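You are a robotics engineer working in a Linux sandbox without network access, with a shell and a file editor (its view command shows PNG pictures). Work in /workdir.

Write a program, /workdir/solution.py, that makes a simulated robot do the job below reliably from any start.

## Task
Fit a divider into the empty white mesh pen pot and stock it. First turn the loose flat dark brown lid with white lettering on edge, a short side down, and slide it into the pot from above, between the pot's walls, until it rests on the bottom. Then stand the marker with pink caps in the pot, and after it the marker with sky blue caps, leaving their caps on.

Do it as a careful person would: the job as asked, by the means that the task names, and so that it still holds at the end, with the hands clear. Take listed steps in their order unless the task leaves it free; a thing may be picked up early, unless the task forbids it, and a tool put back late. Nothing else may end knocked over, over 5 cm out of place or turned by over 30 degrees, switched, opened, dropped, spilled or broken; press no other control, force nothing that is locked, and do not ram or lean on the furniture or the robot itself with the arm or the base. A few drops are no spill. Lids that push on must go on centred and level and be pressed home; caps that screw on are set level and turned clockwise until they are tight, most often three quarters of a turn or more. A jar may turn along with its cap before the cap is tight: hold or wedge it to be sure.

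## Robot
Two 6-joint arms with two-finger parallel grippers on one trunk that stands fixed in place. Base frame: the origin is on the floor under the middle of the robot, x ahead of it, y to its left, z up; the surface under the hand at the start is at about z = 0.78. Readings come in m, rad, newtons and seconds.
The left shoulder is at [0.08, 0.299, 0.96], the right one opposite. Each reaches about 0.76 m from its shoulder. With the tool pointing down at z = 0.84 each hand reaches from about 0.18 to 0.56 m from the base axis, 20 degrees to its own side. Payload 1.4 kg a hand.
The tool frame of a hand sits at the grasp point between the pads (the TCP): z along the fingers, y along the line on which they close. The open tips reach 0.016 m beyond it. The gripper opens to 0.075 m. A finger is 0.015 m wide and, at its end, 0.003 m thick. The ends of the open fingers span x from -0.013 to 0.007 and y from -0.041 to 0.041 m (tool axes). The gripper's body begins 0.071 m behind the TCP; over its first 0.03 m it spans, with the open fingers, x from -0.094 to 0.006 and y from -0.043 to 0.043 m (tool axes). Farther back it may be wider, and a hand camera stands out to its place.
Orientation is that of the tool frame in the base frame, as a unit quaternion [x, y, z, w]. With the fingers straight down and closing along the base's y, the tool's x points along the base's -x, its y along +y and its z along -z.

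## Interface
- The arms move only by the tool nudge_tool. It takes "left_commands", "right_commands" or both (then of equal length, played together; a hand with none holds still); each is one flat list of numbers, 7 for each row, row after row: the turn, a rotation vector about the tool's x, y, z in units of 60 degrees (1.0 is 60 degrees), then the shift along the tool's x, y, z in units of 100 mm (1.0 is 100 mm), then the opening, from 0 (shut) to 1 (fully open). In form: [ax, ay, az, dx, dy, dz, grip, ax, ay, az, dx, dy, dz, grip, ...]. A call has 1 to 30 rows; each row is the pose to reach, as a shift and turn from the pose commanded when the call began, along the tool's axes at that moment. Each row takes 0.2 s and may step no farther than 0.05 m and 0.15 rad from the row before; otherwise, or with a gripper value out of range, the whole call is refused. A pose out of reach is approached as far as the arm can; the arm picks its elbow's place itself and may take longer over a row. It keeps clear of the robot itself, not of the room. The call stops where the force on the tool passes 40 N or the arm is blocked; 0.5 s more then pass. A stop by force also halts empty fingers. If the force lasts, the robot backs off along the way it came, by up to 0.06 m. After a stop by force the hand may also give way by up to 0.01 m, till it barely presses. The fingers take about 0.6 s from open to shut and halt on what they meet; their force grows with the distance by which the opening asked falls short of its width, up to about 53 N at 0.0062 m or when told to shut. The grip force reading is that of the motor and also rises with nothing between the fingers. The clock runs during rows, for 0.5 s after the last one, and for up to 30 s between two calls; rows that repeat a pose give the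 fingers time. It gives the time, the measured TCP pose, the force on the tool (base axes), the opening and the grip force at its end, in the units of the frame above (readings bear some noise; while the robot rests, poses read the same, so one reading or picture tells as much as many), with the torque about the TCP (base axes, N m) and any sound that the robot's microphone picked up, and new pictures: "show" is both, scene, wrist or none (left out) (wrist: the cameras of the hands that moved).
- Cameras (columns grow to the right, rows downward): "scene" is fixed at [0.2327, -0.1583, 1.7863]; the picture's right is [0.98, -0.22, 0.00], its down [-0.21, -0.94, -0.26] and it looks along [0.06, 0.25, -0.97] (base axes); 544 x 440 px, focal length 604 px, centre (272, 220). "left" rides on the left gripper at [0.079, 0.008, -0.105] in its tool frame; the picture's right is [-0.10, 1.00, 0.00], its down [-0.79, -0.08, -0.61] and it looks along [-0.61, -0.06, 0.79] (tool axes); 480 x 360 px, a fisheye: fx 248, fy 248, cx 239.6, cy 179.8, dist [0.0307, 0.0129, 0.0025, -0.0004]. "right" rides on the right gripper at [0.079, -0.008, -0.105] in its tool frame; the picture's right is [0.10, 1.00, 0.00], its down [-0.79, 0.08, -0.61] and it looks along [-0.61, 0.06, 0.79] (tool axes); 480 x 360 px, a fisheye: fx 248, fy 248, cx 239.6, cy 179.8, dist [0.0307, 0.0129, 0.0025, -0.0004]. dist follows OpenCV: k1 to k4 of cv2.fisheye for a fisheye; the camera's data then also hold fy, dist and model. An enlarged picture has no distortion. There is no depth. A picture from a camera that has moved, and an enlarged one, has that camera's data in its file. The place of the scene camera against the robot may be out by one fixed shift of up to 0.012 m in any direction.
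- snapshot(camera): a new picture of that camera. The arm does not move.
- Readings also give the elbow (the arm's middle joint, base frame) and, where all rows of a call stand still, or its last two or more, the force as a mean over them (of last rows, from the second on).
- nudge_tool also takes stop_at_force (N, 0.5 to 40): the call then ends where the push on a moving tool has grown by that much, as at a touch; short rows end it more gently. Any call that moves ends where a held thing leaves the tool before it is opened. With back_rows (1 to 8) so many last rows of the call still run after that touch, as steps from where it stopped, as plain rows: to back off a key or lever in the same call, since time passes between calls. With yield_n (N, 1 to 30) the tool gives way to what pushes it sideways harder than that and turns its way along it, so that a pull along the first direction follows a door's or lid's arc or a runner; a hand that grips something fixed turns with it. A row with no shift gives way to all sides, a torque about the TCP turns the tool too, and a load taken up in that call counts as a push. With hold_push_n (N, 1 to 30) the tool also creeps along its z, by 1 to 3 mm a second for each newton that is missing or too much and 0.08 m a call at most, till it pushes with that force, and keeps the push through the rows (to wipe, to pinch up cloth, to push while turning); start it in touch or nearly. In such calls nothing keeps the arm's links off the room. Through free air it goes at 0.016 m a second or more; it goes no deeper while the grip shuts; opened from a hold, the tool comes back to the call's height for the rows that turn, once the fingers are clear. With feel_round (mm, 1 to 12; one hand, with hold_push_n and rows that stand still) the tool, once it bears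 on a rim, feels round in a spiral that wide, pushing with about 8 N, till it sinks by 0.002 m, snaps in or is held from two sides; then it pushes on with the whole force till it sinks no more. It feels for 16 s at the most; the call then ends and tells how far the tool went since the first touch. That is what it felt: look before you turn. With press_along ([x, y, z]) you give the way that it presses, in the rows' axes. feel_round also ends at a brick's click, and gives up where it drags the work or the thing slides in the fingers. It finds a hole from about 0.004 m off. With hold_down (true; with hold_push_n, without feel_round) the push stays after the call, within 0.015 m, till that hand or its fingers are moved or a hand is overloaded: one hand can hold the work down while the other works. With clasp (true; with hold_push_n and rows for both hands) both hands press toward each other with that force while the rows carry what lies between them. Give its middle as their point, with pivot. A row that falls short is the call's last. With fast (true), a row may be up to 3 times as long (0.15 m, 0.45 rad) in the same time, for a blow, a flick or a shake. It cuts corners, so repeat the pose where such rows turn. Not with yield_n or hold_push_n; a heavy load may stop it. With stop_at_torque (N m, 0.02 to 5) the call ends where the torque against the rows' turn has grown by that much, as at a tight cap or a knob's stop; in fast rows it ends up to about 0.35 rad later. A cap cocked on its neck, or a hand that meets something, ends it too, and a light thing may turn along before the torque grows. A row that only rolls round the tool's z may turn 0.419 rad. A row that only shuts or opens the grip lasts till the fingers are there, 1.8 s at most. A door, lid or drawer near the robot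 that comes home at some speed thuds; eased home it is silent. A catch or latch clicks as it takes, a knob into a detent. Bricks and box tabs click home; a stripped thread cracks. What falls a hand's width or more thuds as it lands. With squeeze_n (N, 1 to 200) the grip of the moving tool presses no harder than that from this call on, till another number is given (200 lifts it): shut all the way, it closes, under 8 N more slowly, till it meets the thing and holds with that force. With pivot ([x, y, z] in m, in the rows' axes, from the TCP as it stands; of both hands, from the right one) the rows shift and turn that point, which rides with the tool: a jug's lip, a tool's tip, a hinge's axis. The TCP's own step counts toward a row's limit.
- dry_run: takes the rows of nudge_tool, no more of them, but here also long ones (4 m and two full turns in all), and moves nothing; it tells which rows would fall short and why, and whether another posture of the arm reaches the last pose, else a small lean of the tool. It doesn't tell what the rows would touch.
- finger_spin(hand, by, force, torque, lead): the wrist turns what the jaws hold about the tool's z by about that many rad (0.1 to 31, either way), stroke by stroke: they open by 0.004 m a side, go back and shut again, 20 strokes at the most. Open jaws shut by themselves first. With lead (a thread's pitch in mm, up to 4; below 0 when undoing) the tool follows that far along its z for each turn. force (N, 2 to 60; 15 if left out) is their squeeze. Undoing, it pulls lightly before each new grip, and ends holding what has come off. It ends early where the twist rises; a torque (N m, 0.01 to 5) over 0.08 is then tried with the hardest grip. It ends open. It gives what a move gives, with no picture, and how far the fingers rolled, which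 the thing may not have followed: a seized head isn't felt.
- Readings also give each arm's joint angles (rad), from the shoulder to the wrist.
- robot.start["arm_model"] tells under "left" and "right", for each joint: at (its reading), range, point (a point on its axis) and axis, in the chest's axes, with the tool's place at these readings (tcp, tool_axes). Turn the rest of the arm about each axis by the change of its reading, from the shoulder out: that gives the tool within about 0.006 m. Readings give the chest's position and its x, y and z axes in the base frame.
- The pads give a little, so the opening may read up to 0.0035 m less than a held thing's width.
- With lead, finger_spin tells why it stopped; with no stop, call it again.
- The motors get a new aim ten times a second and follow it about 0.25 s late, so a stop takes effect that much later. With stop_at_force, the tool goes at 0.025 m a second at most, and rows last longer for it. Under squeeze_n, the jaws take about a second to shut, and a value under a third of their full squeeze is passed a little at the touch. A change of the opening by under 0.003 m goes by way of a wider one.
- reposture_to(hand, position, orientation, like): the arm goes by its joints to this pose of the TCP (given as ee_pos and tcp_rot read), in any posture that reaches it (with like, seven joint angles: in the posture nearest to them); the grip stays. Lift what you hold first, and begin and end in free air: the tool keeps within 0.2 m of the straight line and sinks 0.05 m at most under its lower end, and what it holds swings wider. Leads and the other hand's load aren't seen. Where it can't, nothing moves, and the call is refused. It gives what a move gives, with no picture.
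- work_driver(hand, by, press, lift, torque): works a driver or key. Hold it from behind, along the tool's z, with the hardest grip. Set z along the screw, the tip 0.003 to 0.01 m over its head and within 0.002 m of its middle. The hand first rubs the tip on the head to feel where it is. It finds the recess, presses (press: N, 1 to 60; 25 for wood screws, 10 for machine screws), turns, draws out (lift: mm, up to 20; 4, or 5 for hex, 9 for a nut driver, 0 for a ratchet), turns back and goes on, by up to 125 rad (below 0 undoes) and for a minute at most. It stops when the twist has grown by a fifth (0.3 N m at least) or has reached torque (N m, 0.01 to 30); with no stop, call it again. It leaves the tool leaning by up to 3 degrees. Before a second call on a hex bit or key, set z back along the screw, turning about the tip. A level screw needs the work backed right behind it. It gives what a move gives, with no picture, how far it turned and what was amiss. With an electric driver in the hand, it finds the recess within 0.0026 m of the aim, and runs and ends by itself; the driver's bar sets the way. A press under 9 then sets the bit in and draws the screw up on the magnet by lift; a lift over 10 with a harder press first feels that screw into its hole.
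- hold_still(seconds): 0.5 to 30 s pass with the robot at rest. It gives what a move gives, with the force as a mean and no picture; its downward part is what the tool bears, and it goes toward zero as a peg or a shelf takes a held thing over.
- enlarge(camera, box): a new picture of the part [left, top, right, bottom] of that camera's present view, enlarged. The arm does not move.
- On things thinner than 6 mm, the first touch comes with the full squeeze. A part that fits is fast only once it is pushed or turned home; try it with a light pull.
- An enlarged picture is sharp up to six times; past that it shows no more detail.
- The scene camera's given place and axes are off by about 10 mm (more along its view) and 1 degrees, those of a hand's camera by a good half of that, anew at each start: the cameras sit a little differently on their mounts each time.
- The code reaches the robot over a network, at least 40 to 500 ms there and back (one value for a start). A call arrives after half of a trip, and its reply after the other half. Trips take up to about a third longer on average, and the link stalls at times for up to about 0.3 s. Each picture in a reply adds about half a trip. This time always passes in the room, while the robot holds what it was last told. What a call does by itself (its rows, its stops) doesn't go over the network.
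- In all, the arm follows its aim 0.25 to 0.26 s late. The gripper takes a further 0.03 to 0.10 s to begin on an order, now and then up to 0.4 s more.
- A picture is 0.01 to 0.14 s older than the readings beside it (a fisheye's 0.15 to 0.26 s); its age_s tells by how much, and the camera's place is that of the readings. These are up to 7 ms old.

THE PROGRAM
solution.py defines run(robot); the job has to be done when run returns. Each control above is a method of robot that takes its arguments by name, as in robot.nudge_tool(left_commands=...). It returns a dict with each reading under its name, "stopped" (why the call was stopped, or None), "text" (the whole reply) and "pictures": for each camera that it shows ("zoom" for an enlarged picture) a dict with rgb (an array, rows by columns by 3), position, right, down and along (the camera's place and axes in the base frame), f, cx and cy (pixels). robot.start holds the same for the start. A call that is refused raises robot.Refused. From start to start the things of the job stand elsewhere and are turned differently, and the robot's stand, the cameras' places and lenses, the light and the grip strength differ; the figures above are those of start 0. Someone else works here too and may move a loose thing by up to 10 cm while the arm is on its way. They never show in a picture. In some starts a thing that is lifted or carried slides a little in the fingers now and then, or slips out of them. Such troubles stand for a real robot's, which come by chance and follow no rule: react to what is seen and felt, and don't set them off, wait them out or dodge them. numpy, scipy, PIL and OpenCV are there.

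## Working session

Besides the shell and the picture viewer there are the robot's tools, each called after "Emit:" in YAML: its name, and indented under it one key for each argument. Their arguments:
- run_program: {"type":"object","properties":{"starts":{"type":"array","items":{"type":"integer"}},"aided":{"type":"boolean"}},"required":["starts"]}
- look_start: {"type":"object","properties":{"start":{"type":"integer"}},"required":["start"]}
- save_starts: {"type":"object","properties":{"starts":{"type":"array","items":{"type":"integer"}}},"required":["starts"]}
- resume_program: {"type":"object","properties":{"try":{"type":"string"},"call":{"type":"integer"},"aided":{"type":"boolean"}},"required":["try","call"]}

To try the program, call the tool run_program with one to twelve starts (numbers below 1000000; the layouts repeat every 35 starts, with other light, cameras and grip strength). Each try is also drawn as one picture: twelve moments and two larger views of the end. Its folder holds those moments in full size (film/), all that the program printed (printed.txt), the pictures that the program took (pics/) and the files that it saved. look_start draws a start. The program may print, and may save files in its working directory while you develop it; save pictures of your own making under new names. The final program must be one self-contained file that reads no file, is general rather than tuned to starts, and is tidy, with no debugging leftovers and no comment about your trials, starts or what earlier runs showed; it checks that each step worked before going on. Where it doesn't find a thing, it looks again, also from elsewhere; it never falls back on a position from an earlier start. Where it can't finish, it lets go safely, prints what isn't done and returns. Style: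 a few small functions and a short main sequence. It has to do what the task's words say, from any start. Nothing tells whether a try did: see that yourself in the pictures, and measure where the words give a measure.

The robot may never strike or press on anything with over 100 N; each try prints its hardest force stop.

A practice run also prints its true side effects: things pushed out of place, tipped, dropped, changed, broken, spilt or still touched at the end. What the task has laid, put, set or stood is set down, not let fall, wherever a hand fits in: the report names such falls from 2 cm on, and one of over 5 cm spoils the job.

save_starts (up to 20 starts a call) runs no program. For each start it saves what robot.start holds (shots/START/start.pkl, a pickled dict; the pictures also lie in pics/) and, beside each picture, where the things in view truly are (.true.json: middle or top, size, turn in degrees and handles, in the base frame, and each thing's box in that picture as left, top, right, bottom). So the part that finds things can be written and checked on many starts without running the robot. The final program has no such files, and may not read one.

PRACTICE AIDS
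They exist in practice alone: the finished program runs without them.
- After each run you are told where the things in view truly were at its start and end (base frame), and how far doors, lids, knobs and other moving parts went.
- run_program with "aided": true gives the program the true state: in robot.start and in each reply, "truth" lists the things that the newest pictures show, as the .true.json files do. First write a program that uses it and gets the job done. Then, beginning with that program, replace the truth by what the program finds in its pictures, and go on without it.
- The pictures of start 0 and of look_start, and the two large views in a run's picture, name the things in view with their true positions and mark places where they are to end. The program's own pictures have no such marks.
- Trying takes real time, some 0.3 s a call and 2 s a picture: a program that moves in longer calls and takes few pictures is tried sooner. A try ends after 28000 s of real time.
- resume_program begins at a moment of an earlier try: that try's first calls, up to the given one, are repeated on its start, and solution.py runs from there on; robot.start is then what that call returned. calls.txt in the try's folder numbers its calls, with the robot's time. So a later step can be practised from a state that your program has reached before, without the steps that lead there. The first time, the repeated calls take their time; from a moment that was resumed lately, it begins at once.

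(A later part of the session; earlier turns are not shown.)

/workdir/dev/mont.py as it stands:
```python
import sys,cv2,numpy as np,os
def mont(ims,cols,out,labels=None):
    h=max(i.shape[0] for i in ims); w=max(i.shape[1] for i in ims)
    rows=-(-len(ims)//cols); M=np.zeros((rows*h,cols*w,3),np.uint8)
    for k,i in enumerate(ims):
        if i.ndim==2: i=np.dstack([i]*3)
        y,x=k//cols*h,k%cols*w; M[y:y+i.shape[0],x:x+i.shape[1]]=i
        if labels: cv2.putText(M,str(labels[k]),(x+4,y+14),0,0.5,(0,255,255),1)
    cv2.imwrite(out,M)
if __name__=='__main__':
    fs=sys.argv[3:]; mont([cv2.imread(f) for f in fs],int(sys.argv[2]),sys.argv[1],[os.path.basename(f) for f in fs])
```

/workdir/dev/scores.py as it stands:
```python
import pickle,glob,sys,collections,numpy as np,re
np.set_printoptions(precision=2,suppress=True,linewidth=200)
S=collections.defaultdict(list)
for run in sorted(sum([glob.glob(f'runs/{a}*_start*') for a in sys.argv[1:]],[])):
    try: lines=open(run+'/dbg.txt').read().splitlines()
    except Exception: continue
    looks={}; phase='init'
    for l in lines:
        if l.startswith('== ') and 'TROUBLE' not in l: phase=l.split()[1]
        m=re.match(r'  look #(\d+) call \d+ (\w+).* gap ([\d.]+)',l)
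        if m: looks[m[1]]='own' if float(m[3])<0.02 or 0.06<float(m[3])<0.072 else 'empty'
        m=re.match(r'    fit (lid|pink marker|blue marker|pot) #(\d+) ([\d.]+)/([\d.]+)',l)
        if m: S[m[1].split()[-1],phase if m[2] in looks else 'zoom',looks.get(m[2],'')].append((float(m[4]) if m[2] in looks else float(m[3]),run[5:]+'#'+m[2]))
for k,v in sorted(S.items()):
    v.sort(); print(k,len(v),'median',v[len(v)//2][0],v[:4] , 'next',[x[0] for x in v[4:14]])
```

Emit:
run_program:
  starts: [1050,1051,1052,1053,1054,1055,1056,1057,1058,1059,1060,1061]

```text
start 1050: the program ran to its end; ended at 635 s after 240 calls; force stops 0; side effects: none; picture: runs/029_start1050/film.png
truly, at the start (base frame, m): brown ink pad lid middle [0.4, -0.1, 0.786], turned -90.0 degrees; pen pot top [0.421, 0.044, 0.784], turned 61.0 degrees; pink marker middle [0.37, 0.215, 0.787], turned 0.0 degrees; sky blue marker middle [0.46, 0.235, 0.787], turned 0.0 degrees; pink fine tip cap middle [0.37, 0.138, 0.787], turned 180.0 degrees; pink brush tip cap middle [0.37, 0.262, 0.787], turned 0.0 degrees; pen pot middle [0.421, 0.044, 0.829], turned 61.0 degrees; sky blue fine tip cap middle [0.46, 0.158, 0.787], turned 180.0 degrees; sky blue brush tip cap middle [0.46, 0.282, 0.787], turned 0.0 degrees; dotted embossing plate middle [0.575, -0.475, 0.783], turned -88.0 degrees; green card strip middle [0.59, -0.31, 0.78]; dark green fine tip cap middle [0.609, 0.322, 0.787], turned 54.0 degrees; turtle card strip middle [0.642, 0.125, 0.784]; white card panel middle [0.598, -0.195, 0.78]; grid paper pad middle [0.646, 0.092, 0.782], turned -92.0 degrees; light green marker middle [0.626, 0.004, 0.79], turned 157.0 degrees
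truly, at the end (base frame, m): brown ink pad lid middle [0.422, 0.038, 0.831], turned -136.0 degrees; pen pot top [0.424, 0.04, 0.784], turned 59.0 degrees; pink marker middle [0.448, 0.027, 0.872], turned -136.0 degrees; sky blue marker middle [0.424, 0.012, 0.876], turned -131.0 degrees; dotted embossing plate middle [0.575, -0.475, 0.783], turned -88.0 degrees; green card strip middle [0.59, -0.31, 0.78]; dark green fine tip cap middle [0.609, 0.322, 0.787], turned 54.0 degrees
truly, parts that move: spray button slides from 0 (shut) to 6 (open) mm: -0 at the start, -0 to -0 on the way, -0 at the end; square punch ram slides from 0 (shut) to 8 (open) mm: -0 at the start, -0 to -0 on the way, -0 at the end
the lid slipped out of the fingers
the lid is not to be seen in the pot
done

start 1051: the program ran to its end; ended at 523 s after 206 calls; force stops 0; side effects: none; picture: runs/029_start1051/film.png
truly, at the start (base frame, m): brown ink pad lid middle [0.45, -0.15, 0.786], turned -90.0 degrees; pen pot top [0.482, -0.018, 0.784], turned 4.0 degrees; pink marker middle [0.42, 0.165, 0.787], turned 0.0 degrees; sky blue marker middle [0.51, 0.185, 0.787], turned 0.0 degrees; pink brush tip cap middle [0.42, 0.212, 0.787], turned 0.0 degrees; pink fine tip cap middle [0.42, 0.088, 0.787], turned 180.0 degrees; sky blue fine tip cap middle [0.51, 0.108, 0.787], turned 180.0 degrees; pen pot middle [0.482, -0.018, 0.829], turned 4.0 degrees; sky blue brush tip cap middle [0.51, 0.232, 0.787], turned 0.0 degrees; dotted embossing plate middle [0.625, -0.525, 0.783], turned -88.0 degrees; green card strip middle [0.64, -0.36, 0.78]; dark green fine tip cap middle [0.659, 0.272, 0.787], turned 54.0 degrees
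truly, at the end (base frame, m): brown ink pad lid middle [0.487, -0.018, 0.831], turned -146.0 degrees; pen pot top [0.487, -0.017, 0.784], turned 4.0 degrees; pink marker middle [0.511, -0.029, 0.872], turned -136.0 degrees; sky blue marker middle [0.488, -0.045, 0.875], turned -125.0 degrees; pencil middle [0.4, 0.65, 0.784], turned -90.0 degrees; pencil middle [0.45, 0.65, 0.784], turned -90.0 degrees
truly, parts that move: spray button slides from 0 (shut) to 6 (open) mm: -0 at the start, -0 to -0 on the way, -0 at the end; square punch ram slides from 0 (shut) to 8 (open) mm: -0 at the start, -0 to -0 on the way, -0 at the end
done

start 1052: the program ran to its end; ended at 541 s after 205 calls; force stops 0; side effects: none; picture: runs/029_start1052/film.png
truly, at the start (base frame, m): brown ink pad lid middle [0.4, -0.2, 0.786], turned -90.0 degrees; pen pot top [0.424, -0.038, 0.784], turned 10.0 degrees; pink marker middle [0.37, 0.115, 0.787], turned 0.0 degrees; sky blue marker middle [0.46, 0.135, 0.787], turned 0.0 degrees; pink brush tip cap middle [0.37, 0.162, 0.787], turned 0.0 degrees; pink fine tip cap middle [0.37, 0.038, 0.787], turned 180.0 degrees; sky blue brush tip cap middle [0.46, 0.182, 0.787], turned 0.0 degrees; sky blue fine tip cap middle [0.46, 0.058, 0.787], turned 180.0 degrees; pen pot middle [0.424, -0.038, 0.829], turned 10.0 degrees; dark green fine tip cap middle [0.609, 0.222, 0.787], turned 54.0 degrees; dotted embossing plate middle [0.575, -0.575, 0.783], turned -88.0 degrees; green card strip middle [0.59, -0.41, 0.78]; turtle card strip middle [0.642, 0.025, 0.784]; dark green marker middle [0.671, 0.178, 0.787], turned -126.0 degrees; grid paper pad middle [0.646, -0.008, 0.782], turned -92.0 degrees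; white card panel middle [0.598, -0.295, 0.78]
truly, at the end (base frame, m): brown ink pad lid middle [0.424, -0.042, 0.831], turned -142.0 degrees; pen pot top [0.426, -0.04, 0.784], turned 9.0 degrees; pink marker middle [0.449, -0.054, 0.873], turned -130.0 degrees; sky blue marker middle [0.425, -0.067, 0.876], turned -135.0 degrees; stamp scrubber middle [0.575, 0.44, 0.786], turned -88.0 degrees; dotted embossing plate middle [0.575, -0.575, 0.783], turned -88.0 degrees; green card strip middle [0.59, -0.41, 0.78]; sky blue brush tip cap middle [0.437, -0.076, 0.92], turned -135.0 degrees; white card panel middle [0.598, -0.295, 0.78]; pink brush tip cap middle [0.457, -0.072, 0.916], turned -130.0 degrees
truly, parts that move: spray button slides from 0 (shut) to 6 (open) mm: -0 at the start, -0 to -0 on the way, -0 at the end; square punch ram slides from 0 (shut) to 8 (open) mm: -0 at the start, -0 to -0 on the way, -0 at the end
done

start 1053: the program ran to its end; ended at 532 s after 207 calls; force stops 0; side effects: none; picture: runs/029_start1053/film.png
truly, at the start (base frame, m): brown ink pad lid middle [0.45, -0.15, 0.786], turned -90.0 degrees; pen pot top [0.487, 0.001, 0.784], turned -75.0 degrees; pink marker middle [0.42, 0.165, 0.787], turned 0.0 degrees; sky blue marker middle [0.51, 0.185, 0.787], turned 0.0 degrees; pink brush tip cap middle [0.42, 0.212, 0.787], turned 0.0 degrees; pink fine tip cap middle [0.42, 0.088, 0.787], turned 180.0 degrees; sky blue brush tip cap middle [0.51, 0.232, 0.787], turned 0.0 degrees; sky blue fine tip cap middle [0.51, 0.108, 0.787], turned 180.0 degrees; pen pot middle [0.487, 0.001, 0.829], turned -75.0 degrees; dark green fine tip cap middle [0.659, 0.272, 0.787], turned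 54.0 degrees; dotted embossing plate middle [0.625, -0.525, 0.783], turned -88.0 degrees; green card strip middle [0.64, -0.36, 0.78]; dark green marker middle [0.722, 0.228, 0.787], turned -126.0 degrees; turtle card strip middle [0.692, 0.075, 0.784]; grid paper pad middle [0.696, 0.042, 0.782], turned -92.0 degrees; stamp scrubber middle [0.625, 0.49, 0.786], turned -88.0 degrees
truly, at the end (base frame, m): brown ink pad lid middle [0.487, -0.003, 0.831], turned -150.0 degrees; pen pot top [0.49, -0.003, 0.784], turned -71.0 degrees; pink marker middle [0.508, -0.017, 0.87], turned -94.0 degrees; sky blue marker middle [0.483, -0.031, 0.877], turned -129.0 degrees; stamp scrubber middle [0.625, 0.49, 0.786], turned -88.0 degrees; dotted embossing plate middle [0.625, -0.525, 0.783], turned -88.0 degrees; green card strip middle [0.64, -0.36, 0.78]
truly, parts that move: spray button slides from 0 (shut) to 6 (open) mm: -0 at the start, -0 to -0 on the way, -0 at the end; square punch ram slides from 0 (shut) to 8 (open) mm: -0 at the start, -0 to -0 on the way, -0 at the end
done

start 1054: the program ran to its end; ended at 599 s after 207 calls; force stops 0; side effects: none; picture: runs/029_start1054/film.png
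truly, at the start (base frame, m): brown ink pad lid middle [0.45, -0.15, 0.786], turned -90.0 degrees; pen pot top [0.513, 0.017, 0.784], turned -178.0 degrees; pink marker middle [0.42, 0.165, 0.787], turned 0.0 degrees; sky blue marker middle [0.51, 0.185, 0.787], turned 0.0 degrees; pink brush tip cap middle [0.42, 0.212, 0.787], turned 0.0 degrees; pink fine tip cap middle [0.42, 0.088, 0.787], turned 180.0 degrees; sky blue brush tip cap middle [0.51, 0.232, 0.787], turned 0.0 degrees; sky blue fine tip cap middle [0.51, 0.108, 0.787], turned 180.0 degrees; pen pot middle [0.513, 0.017, 0.829], turned -178.0 degrees; dark green fine tip cap middle [0.659, 0.272, 0.787], turned 54.0 degrees; dotted embossing plate middle [0.625, -0.525, 0.783], turned -88.0 degrees; dark green marker middle [0.722, 0.228, 0.787], turned -126.0 degrees; turtle card strip middle [0.692, 0.075, 0.784]; green card strip middle [0.64, -0.36, 0.78]; stamp scrubber middle [0.625, 0.49, 0.786], turned -88.0 degrees; light green fine tip cap middle [0.742, 0.253, 0.787], turned 61.0 degrees
truly, at the end (base frame, m): brown ink pad lid middle [0.515, 0.017, 0.831], turned -145.0 degrees; pen pot top [0.515, 0.016, 0.784], turned -178.0 degrees; pink marker middle [0.54, 0.003, 0.876], turned -121.0 degrees; sky blue marker middle [0.515, -0.01, 0.876], turned -121.0 degrees; dotted embossing plate middle [0.625, -0.525, 0.783], turned -88.0 degrees
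truly, parts that move: spray button slides from 0 (shut) to 6 (open) mm: -0 at the start, -0 to -0 on the way, -0 at the end; square punch ram slides from 0 (shut) to 8 (open) mm: -0 at the start, -0 to -0 on the way, -0 at the end; square punch lever turns from 0 (shut) to 20 (open) degrees: -0 at the start, -0 to -0 on the way, -0 at the end
done

start 1055: the program ran to its end; ended at 565 s after 211 calls; force stops 0; side effects: none; picture: runs/029_start1055/film.png
truly, at the start (base frame, m): brown ink pad lid middle [0.4, -0.15, 0.786], turned -90.0 degrees; pen pot top [0.419, -0.007, 0.784], turned 13.0 degrees; pink marker middle [0.37, 0.165, 0.787], turned 0.0 degrees; sky blue marker middle [0.46, 0.185, 0.787], turned 0.0 degrees; pen pot middle [0.419, -0.007, 0.829], turned 13.0 degrees; pink brush tip cap middle [0.37, 0.212, 0.787], turned 0.0 degrees; pink fine tip cap middle [0.37, 0.088, 0.787], turned 180.0 degrees; sky blue fine tip cap middle [0.46, 0.108, 0.787], turned 180.0 degrees; sky blue brush tip cap middle [0.46, 0.232, 0.787], turned 0.0 degrees; light green marker middle [0.626, -0.046, 0.79], turned 157.0 degrees; white card panel middle [0.598, -0.245, 0.78]; dark green fine tip cap middle [0.609, 0.272, 0.787], turned 54.0 degrees; grid paper pad middle [0.646, 0.042, 0.782], turned -92.0 degrees; turtle card strip middle [0.642, 0.075, 0.784]; green card strip middle [0.59, -0.36, 0.78]; dark green marker middle [0.671, 0.228, 0.787], turned -126.0 degrees
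truly, at the end (base frame, m): brown ink pad lid middle [0.421, -0.01, 0.831], turned -148.0 degrees; pen pot top [0.422, -0.009, 0.784], turned 14.0 degrees; pink marker middle [0.444, -0.024, 0.872], turned -128.0 degrees; sky blue marker middle [0.419, -0.036, 0.875], turned -142.0 degrees; pencil middle [0.35, 0.65, 0.784], turned -90.0 degrees; pencil middle [0.4, 0.65, 0.784], turned -90.0 degrees; stamp scrubber middle [0.575, 0.49, 0.786], turned -88.0 degrees; dotted embossing plate middle [0.575, -0.525, 0.783], turned -88.0 degrees; green card strip middle [0.59, -0.36, 0.78]; sky blue brush tip cap middle [0.43, -0.048, 0.919], turned -142.0 degrees; pink brush tip cap middle [0.451, -0.044, 0.913], turned -128.0 degrees
truly, parts that move: spray button slides from 0 (shut) to 6 (open) mm: -0 at the start, -0 to -0 on the way, -0 at the end; square punch ram slides from 0 (shut) to 8 (open) mm: -0 at the start, -0 to -0 on the way, -0 at the end
done

start 1056: the program ran to its end; ended at 533 s after 208 calls; force stops 0; side effects: none; picture: runs/029_start1056/film.png
truly, at the start (base frame, m): brown ink pad lid middle [0.4, -0.15, 0.786], turned -90.0 degrees; pen pot top [0.43, -0.004, 0.784], turned -120.0 degrees; pink marker middle [0.37, 0.165, 0.787], turned 0.0 degrees; sky blue marker middle [0.46, 0.185, 0.787], turned 0.0 degrees; pink brush tip cap middle [0.37, 0.212, 0.787], turned 0.0 degrees; pink fine tip cap middle [0.37, 0.088, 0.787], turned 180.0 degrees; sky blue brush tip cap middle [0.46, 0.232, 0.787], turned 0.0 degrees; sky blue fine tip cap middle [0.46, 0.108, 0.787], turned 180.0 degrees; pen pot middle [0.43, -0.004, 0.829], turned -120.0 degrees; dotted embossing plate middle [0.575, -0.525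, 0.783], turned -88.0 degrees; dark green fine tip cap middle [0.609, 0.272, 0.787], turned 54.0 degrees; green card strip middle [0.59, -0.36, 0.78]; turtle card strip middle [0.642, 0.075, 0.784]; dark green marker middle [0.672, 0.228, 0.787], turned -126.0 degrees; grid paper pad middle [0.646, 0.042, 0.782], turned -92.0 degrees; white card panel middle [0.598, -0.245, 0.78]
truly, at the end (base frame, m): brown ink pad lid middle [0.431, -0.008, 0.831], turned -139.0 degrees; pen pot top [0.433, -0.006, 0.784], turned -119.0 degrees; pink marker middle [0.456, -0.02, 0.872], turned -139.0 degrees; sky blue marker middle [0.433, -0.034, 0.876], turned -128.0 degrees; pencil middle [0.35, 0.65, 0.784], turned -90.0 degrees; pencil middle [0.4, 0.65, 0.784], turned -90.0 degrees; dotted embossing plate middle [0.575, -0.525, 0.783], turned -88.0 degrees; stamp scrubber middle [0.575, 0.49, 0.786], turned -88.0 degrees; green card strip middle [0.59, -0.36, 0.78]
truly, parts that move: spray button slides from 0 (shut) to 6 (open) mm: -0 at the start, -0 to -0 on the way, -0 at the end; square punch ram slides from 0 (shut) to 8 (open) mm: -0 at the start, -0 to -0 on the way, -0 at the end
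done

start 1057: the program ran to its end; ended at 560 s after 209 calls; force stops 0; side effects: none; picture: runs/029_start1057/film.png
truly, at the start (base frame, m): brown ink pad lid middle [0.4, -0.15, 0.786], turned -90.0 degrees; pen pot top [0.418, 0.0, 0.784], turned 6.0 degrees; pink marker middle [0.37, 0.165, 0.787], turned 0.0 degrees; sky blue marker middle [0.46, 0.185, 0.787], turned 0.0 degrees; pen pot middle [0.418, 0.0, 0.829], turned 6.0 degrees; pink brush tip cap middle [0.37, 0.212, 0.787], turned 0.0 degrees; pink fine tip cap middle [0.37, 0.088, 0.787], turned 180.0 degrees; sky blue fine tip cap middle [0.46, 0.108, 0.787], turned 180.0 degrees; sky blue brush tip cap middle [0.46, 0.232, 0.787], turned 0.0 degrees; light green marker middle [0.626, -0.046, 0.79], turned 157.0 degrees; white card panel middle [0.598, -0.245, 0.78]; dark green fine tip cap middle [0.609, 0.272, 0.787], turned 54.0 degrees; turtle card strip middle [0.642, 0.075, 0.784]; grid paper pad middle [0.646, 0.042, 0.782], turned -92.0 degrees; dark green marker middle [0.671, 0.228, 0.787], turned -126.0 degrees; green card strip middle [0.59, -0.36, 0.78]
truly, at the end (base frame, m): brown ink pad lid middle [0.418, -0.001, 0.831], turned -141.0 degrees; pen pot top [0.419, -0.001, 0.784], turned 7.0 degrees; pink marker middle [0.442, -0.013, 0.872], turned -133.0 degrees; sky blue marker middle [0.419, -0.028, 0.875], turned -130.0 degrees; pencil middle [0.35, 0.65, 0.784], turned -90.0 degrees; dotted embossing plate middle [0.575, -0.525, 0.783], turned -88.0 degrees; stamp scrubber middle [0.575, 0.49, 0.786], turned -88.0 degrees; green card strip middle [0.59, -0.36, 0.78]
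truly, parts that move: spray button slides from 0 (shut) to 6 (open) mm: -0 at the start, -0 to -0 on the way, -0 at the end; square punch ram slides from 0 (shut) to 8 (open) mm: -0 at the start, -0 to -0 on the way, -0 at the end
done

start 1058: the program ran to its end; ended at 568 s after 211 calls; force stops 0; side effects: none; picture: runs/029_start1058/film.png
truly, at the start (base frame, m): brown ink pad lid middle [0.4, -0.1, 0.786], turned -90.0 degrees; pen pot top [0.421, 0.054, 0.784], turned -9.0 degrees; pink marker middle [0.37, 0.215, 0.787], turned 0.0 degrees; sky blue marker middle [0.46, 0.235, 0.787], turned 0.0 degrees; pink brush tip cap middle [0.37, 0.262, 0.787], turned 0.0 degrees; sky blue brush tip cap middle [0.46, 0.282, 0.787], turned 0.0 degrees; pink fine tip cap middle [0.37, 0.138, 0.787], turned 180.0 degrees; sky blue fine tip cap middle [0.46, 0.158, 0.787], turned 180.0 degrees; pen pot middle [0.421, 0.054, 0.829], turned -9.0 degrees; dark green fine tip cap middle [0.609, 0.322, 0.787], turned 54.0 degrees; dotted embossing plate middle [0.575, -0.475, 0.783], turned -88.0 degrees; green card strip middle [0.59, -0.31, 0.78]; dark green marker middle [0.671, 0.278, 0.787], turned -126.0 degrees; turtle card strip middle [0.642, 0.125, 0.784]; stamp scrubber middle [0.575, 0.54, 0.786], turned -88.0 degrees; light green fine tip cap middle [0.692, 0.303, 0.787], turned 61.0 degrees
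truly, at the end (base frame, m): brown ink pad lid middle [0.418, 0.051, 0.831], turned -138.0 degrees; pen pot top [0.421, 0.054, 0.784], turned -7.0 degrees; pink marker middle [0.443, 0.043, 0.871], turned -115.0 degrees; sky blue marker middle [0.421, 0.026, 0.876], turned -131.0 degrees; dotted embossing plate middle [0.575, -0.475, 0.783], turned -88.0 degrees; stamp scrubber middle [0.575, 0.54, 0.786], turned -88.0 degrees
truly, parts that move: spray button slides from 0 (shut) to 6 (open) mm: -0 at the start, -0 to -0 on the way, -0 at the end; square punch lever turns from 0 (shut) to 20 (open) degrees: -0 at the start, -0 to -0 on the way, -0 at the end; square punch ram slides from 0 (shut) to 8 (open) mm: -0 at the start, -0 to -0 on the way, -0 at the end
done

start 1059: the program ran to its end; ended at 602 s after 203 calls; force stops 0; side effects: none; picture: runs/029_start1059/film.png
truly, at the start (base frame, m): brown ink pad lid middle [0.45, -0.15, 0.786], turned -90.0 degrees; pen pot top [0.47, -0.017, 0.784], turned 1.0 degrees; pink marker middle [0.42, 0.165, 0.787], turned 0.0 degrees; sky blue marker middle [0.51, 0.185, 0.787], turned 0.0 degrees; pink fine tip cap middle [0.42, 0.088, 0.787], turned 180.0 degrees; pink brush tip cap middle [0.42, 0.212, 0.787], turned 0.0 degrees; pen pot middle [0.47, -0.017, 0.829], turned 1.0 degrees; sky blue fine tip cap middle [0.51, 0.108, 0.787], turned 180.0 degrees; sky blue brush tip cap middle [0.51, 0.232, 0.787], turned 0.0 degrees; dotted embossing plate middle [0.625, -0.525, 0.783], turned -88.0 degrees; green card strip middle [0.64, -0.36, 0.78]; dark green fine tip cap middle [0.659, 0.272, 0.787], turned 54.0 degrees; turtle card strip middle [0.692, 0.075, 0.784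]; grid paper pad middle [0.696, 0.042, 0.782], turned -92.0 degrees; light green marker middle [0.676, -0.046, 0.79], turned 157.0 degrees
truly, at the end (base frame, m): brown ink pad lid middle [0.472, -0.021, 0.831], turned -143.0 degrees; pen pot top [0.473, -0.02, 0.784], turned 3.0 degrees; pink marker middle [0.497, -0.033, 0.872], turned -137.0 degrees; sky blue marker middle [0.474, -0.048, 0.875], turned -126.0 degrees; pencil middle [0.4, 0.65, 0.784], turned -90.0 degrees; pencil middle [0.45, 0.65, 0.784], turned -90.0 degrees; spray button middle [0.63, 0.625, 0.892], slid to -0.0 (shut 0.0, open 0.006); stamp scrubber middle [0.625, 0.49, 0.786], turned -88.0 degrees
truly, parts that move: spray button slides from 0 (shut) to 6 (open) mm: -0 at the start, -0 to -0 on the way, -0 at the end; square punch ram slides from 0 (shut) to 8 (open) mm: -0 at the start, -0 to -0 on the way, -0 at the end
done

start 1060: the program ran to its end; ended at 546 s after 207 calls; force stops 0; side effects: none; picture: runs/029_start1060/film.png
truly, at the start (base frame, m): brown ink pad lid middle [0.35, -0.15, 0.786], turned -90.0 degrees; pen pot top [0.405, 0.009, 0.784], turned 126.0 degrees; pink marker middle [0.32, 0.165, 0.787], turned 0.0 degrees; sky blue marker middle [0.41, 0.185, 0.787], turned 0.0 degrees; pink brush tip cap middle [0.32, 0.212, 0.787], turned 0.0 degrees; pen pot middle [0.405, 0.009, 0.829], turned 126.0 degrees; pink fine tip cap middle [0.32, 0.088, 0.787], turned 180.0 degrees; sky blue fine tip cap middle [0.41, 0.108, 0.787], turned 180.0 degrees; sky blue brush tip cap middle [0.41, 0.232, 0.787], turned 0.0 degrees; light green marker middle [0.576, -0.046, 0.79], turned 157.0 degrees; white card panel middle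 [0.548, -0.245, 0.78]; dark green fine tip cap middle [0.559, 0.272, 0.787], turned 54.0 degrees; grid paper pad middle [0.596, 0.042, 0.782], turned -92.0 degrees; turtle card strip middle [0.592, 0.075, 0.784]; dark green marker middle [0.622, 0.228, 0.787], turned -126.0 degrees; green card strip middle [0.54, -0.36, 0.78]
truly, at the end (base frame, m): brown ink pad lid middle [0.407, 0.005, 0.831], turned -139.0 degrees; pen pot top [0.408, 0.006, 0.784], turned 128.0 degrees; pink marker middle [0.432, -0.006, 0.872], turned -133.0 degrees; sky blue marker middle [0.409, -0.021, 0.876], turned -132.0 degrees; dotted embossing plate middle [0.525, -0.525, 0.783], turned -88.0 degrees; green card strip middle [0.54, -0.36, 0.78]; dark green fine tip cap middle [0.559, 0.272, 0.787], turned 54.0 degrees; white card panel middle [0.548, -0.245, 0.78]
truly, parts that move: spray button slides from 0 (shut) to 6 (open) mm: -0 at the start, -0 to -0 on the way, -0 at the end; square punch ram slides from 0 (shut) to 8 (open) mm: -0 at the start, -0 to -0 on the way, -0 at the end
done

start 1061: the program ran to its end; ended at 606 s after 215 calls; force stops 0; side effects: none; picture: runs/029_start1061/film.png
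truly, at the start (base frame, m): brown ink pad lid middle [0.35, -0.1, 0.786], turned -90.0 degrees; pen pot top [0.405, 0.037, 0.784], turned 66.0 degrees; pink marker middle [0.32, 0.215, 0.787], turned 0.0 degrees; sky blue marker middle [0.41, 0.235, 0.787], turned 0.0 degrees; pink fine tip cap middle [0.32, 0.138, 0.787], turned 180.0 degrees; pink brush tip cap middle [0.32, 0.262, 0.787], turned 0.0 degrees; sky blue fine tip cap middle [0.41, 0.158, 0.787], turned 180.0 degrees; pen pot middle [0.405, 0.037, 0.829], turned 66.0 degrees; sky blue brush tip cap middle [0.41, 0.282, 0.787], turned 0.0 degrees; dotted embossing plate middle [0.525, -0.475, 0.783], turned -88.0 degrees; green card strip middle [0.54, -0.31, 0.78]; dark green fine tip cap middle [0.559, 0.322, 0.787], turned 54.0 degrees; white card panel middle [0.548, -0.195, 0.78]; turtle card strip middle [0.592, 0.125, 0.784]; grid paper pad middle [0.596, 0.092, 0.782], turned -92.0 degrees; light green marker middle [0.576, 0.004, 0.79], turned 157.0 degrees
truly, at the end (base frame, m): brown ink pad lid middle [0.409, 0.04, 0.831], turned 49.0 degrees; pen pot top [0.406, 0.037, 0.784], turned 65.0 degrees; pink marker middle [0.434, 0.039, 0.877], turned -120.0 degrees; sky blue marker middle [0.421, 0.015, 0.874], turned -123.0 degrees; dotted embossing plate middle [0.525, -0.475, 0.783], turned -88.0 degrees; dark green fine tip cap middle [0.559, 0.322, 0.787], turned 54.0 degrees; green card strip middle [0.54, -0.31, 0.78]; pink brush tip cap middle [0.445, 0.033, 0.922], turned -120.0 degrees
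truly, parts that move: spray button slides from 0 (shut) to 6 (open) mm: -0 at the start, -0 to -0 on the way, -0 at the end; square punch ram slides from 0 (shut) to 8 (open) mm: -0 at the start, -0 to -0 on the way, -0 at the end; square punch lever turns from 0 (shut) to 20 (open) degrees: -0 at the start, -0 to -0 on the way, -0 at the end
done
```

```bash
cd /workdir; cat > dev/ends.py <<'E'
# ends.py PREFIX: the last enlarged views of the pot (hand camera) of each try
exec(open('/workdir/dev/lib.py').read())
ims=[];lab=[]
for run in sorted(glob.glob(f'runs/{sys.argv[1]}*_start*')):
    ps=sorted(glob.glob(run+'/pics/*zoom*.png'))
    a=cv2.imread(ps[-1]); ims.append(cv2.resize(a,(280,260),interpolation=cv2.INTER_AREA)); lab.append(run[9:])
mont(ims,6 if len(ims)>10 else 5,'/tmp/m.png',lab)
E
python dev/ends.py 029; python dev/scores.py 029; grep -c "False \[" runs/029*/dbg.txt | tr '\n' ' ' | sed 's/runs.029_start//g; s/.dbg.txt//g'; echo; grep -h -B1 -A3 '!!' runs/029*/dbg.txt | cut -c1-150 | head -20
```

```text
('lid', 'pick_up', 'empty') 52 median 0.87 [(0.8, '029_start1054#31'), (0.81, '029_start1050#90'), (0.81, '029_start1052#33'), (0.82, '029_start1050#33')] next [0.82, 0.82, 0.82, 0.83, 0.83, 0.83, 0.84, 0.84, 0.85, 0.85]
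('lid', 'pick_up', 'own') 12 median 0.89 [(0.87, '029_start1056#55'), (0.88, '029_start1052#57'), (0.89, '029_start1051#57'), (0.89, '029_start1054#57')] next [0.89, 0.89, 0.89, 0.89, 0.89, 0.9, 0.9, 0.91]
('lid', 'put_in', 'own') 27 median 0.9 [(0.88, '029_start1056#71'), (0.88, '029_start1056#80'), (0.89, '029_start1052#73'), (0.89, '029_start1053#84')] next [0.89, 0.89, 0.9, 0.9, 0.9, 0.9, 0.9, 0.9, 0.9, 0.9]
('lid', 'zoom', '') 50 median 0.93 [(0.88, '029_start1054#14'), (0.9, '029_start1055#17'), (0.9, '029_start1057#17'), (0.9, '029_start1060#17')] next [0.91, 0.91, 0.91, 0.91, 0.92, 0.92, 0.92, 0.92, 0.92, 0.92]
('marker', 'pick_up', 'empty') 98 median 0.78 [(0.67, '029_start1059#153'), (0.69, '029_start1059#284'), (0.69, '029_start1060#159'), (0.7, '029_start1052#282')] next [0.71, 0.71, 0.71, 0.72, 0.72, 0.72, 0.72, 0.72, 0.72, 0.72]
('marker', 'pick_up', 'own') 24 median 0.74 [(0.58, '029_start1060#309'), (0.62, '029_start1051#181'), (0.62, '029_start1058#316'), (0.67, '029_start1059#310')] next [0.7, 0.7, 0.71, 0.72, 0.72, 0.72, 0.74, 0.74, 0.74, 0.74]
('marker', 'put_in', 'empty') 58 median 0.43 [(0.26, '029_start1056#196'), (0.28, '029_start1051#201'), (0.28, '029_start1052#203'), (0.28, '029_start1054#329')] next [0.29, 0.29, 0.31, 0.33, 0.33, 0.34, 0.34, 0.35, 0.35, 0.35]
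('marker', 'put_in', 'own') 58 median 0.5 [(0.35, '029_start1058#196'), (0.35, '029_start1058#334'), (0.38, '029_start1060#327'), (0.4, '029_start1059#327')] next [0.41, 0.43, 0.43, 0.43, 0.43, 0.44, 0.44, 0.44, 0.45, 0.46]
('marker', 'zoom', '') 25 median 0.73 [(0.0, '029_start1052#273'), (0.41, '029_start1052#275'), (0.5, '029_start1052#146'), (0.66, '029_start1053#148')] next [0.69, 0.71, 0.71, 0.73, 0.73, 0.73, 0.73, 0.73, 0.73, 0.74]
('pot', 'zoom', '') 232 median 0.47 [(0.23, '029_start1061#66'), (0.29, '029_start1051#213'), (0.29, '029_start1051#227'), (0.29, '029_start1061#103')] next [0.29, 0.3, 0.3, 0.3, 0.3, 0.3, 0.3, 0.3, 0.3, 0.3]
1050:0 1051:0 1052:0 1053:0 1054:0 1055:0 1056:0 1057:0 1058:0 1059:0 1060:0 1061:0 
    fit lid #50 0.91/0.91 moved [0.  0.  0.  0.  0.  0.2] at [ 400.1 -113.1  785.7]
   !! 31 stopped in row 10 (right hand): the held thing left the tool; the commanded pose is now the measured one
== TROUBLE in pick_up the lid slipped out of the fingers
== TROUBLE in fetch the lid slipped out of the fingers
== stands_in_pot lid call 31
```

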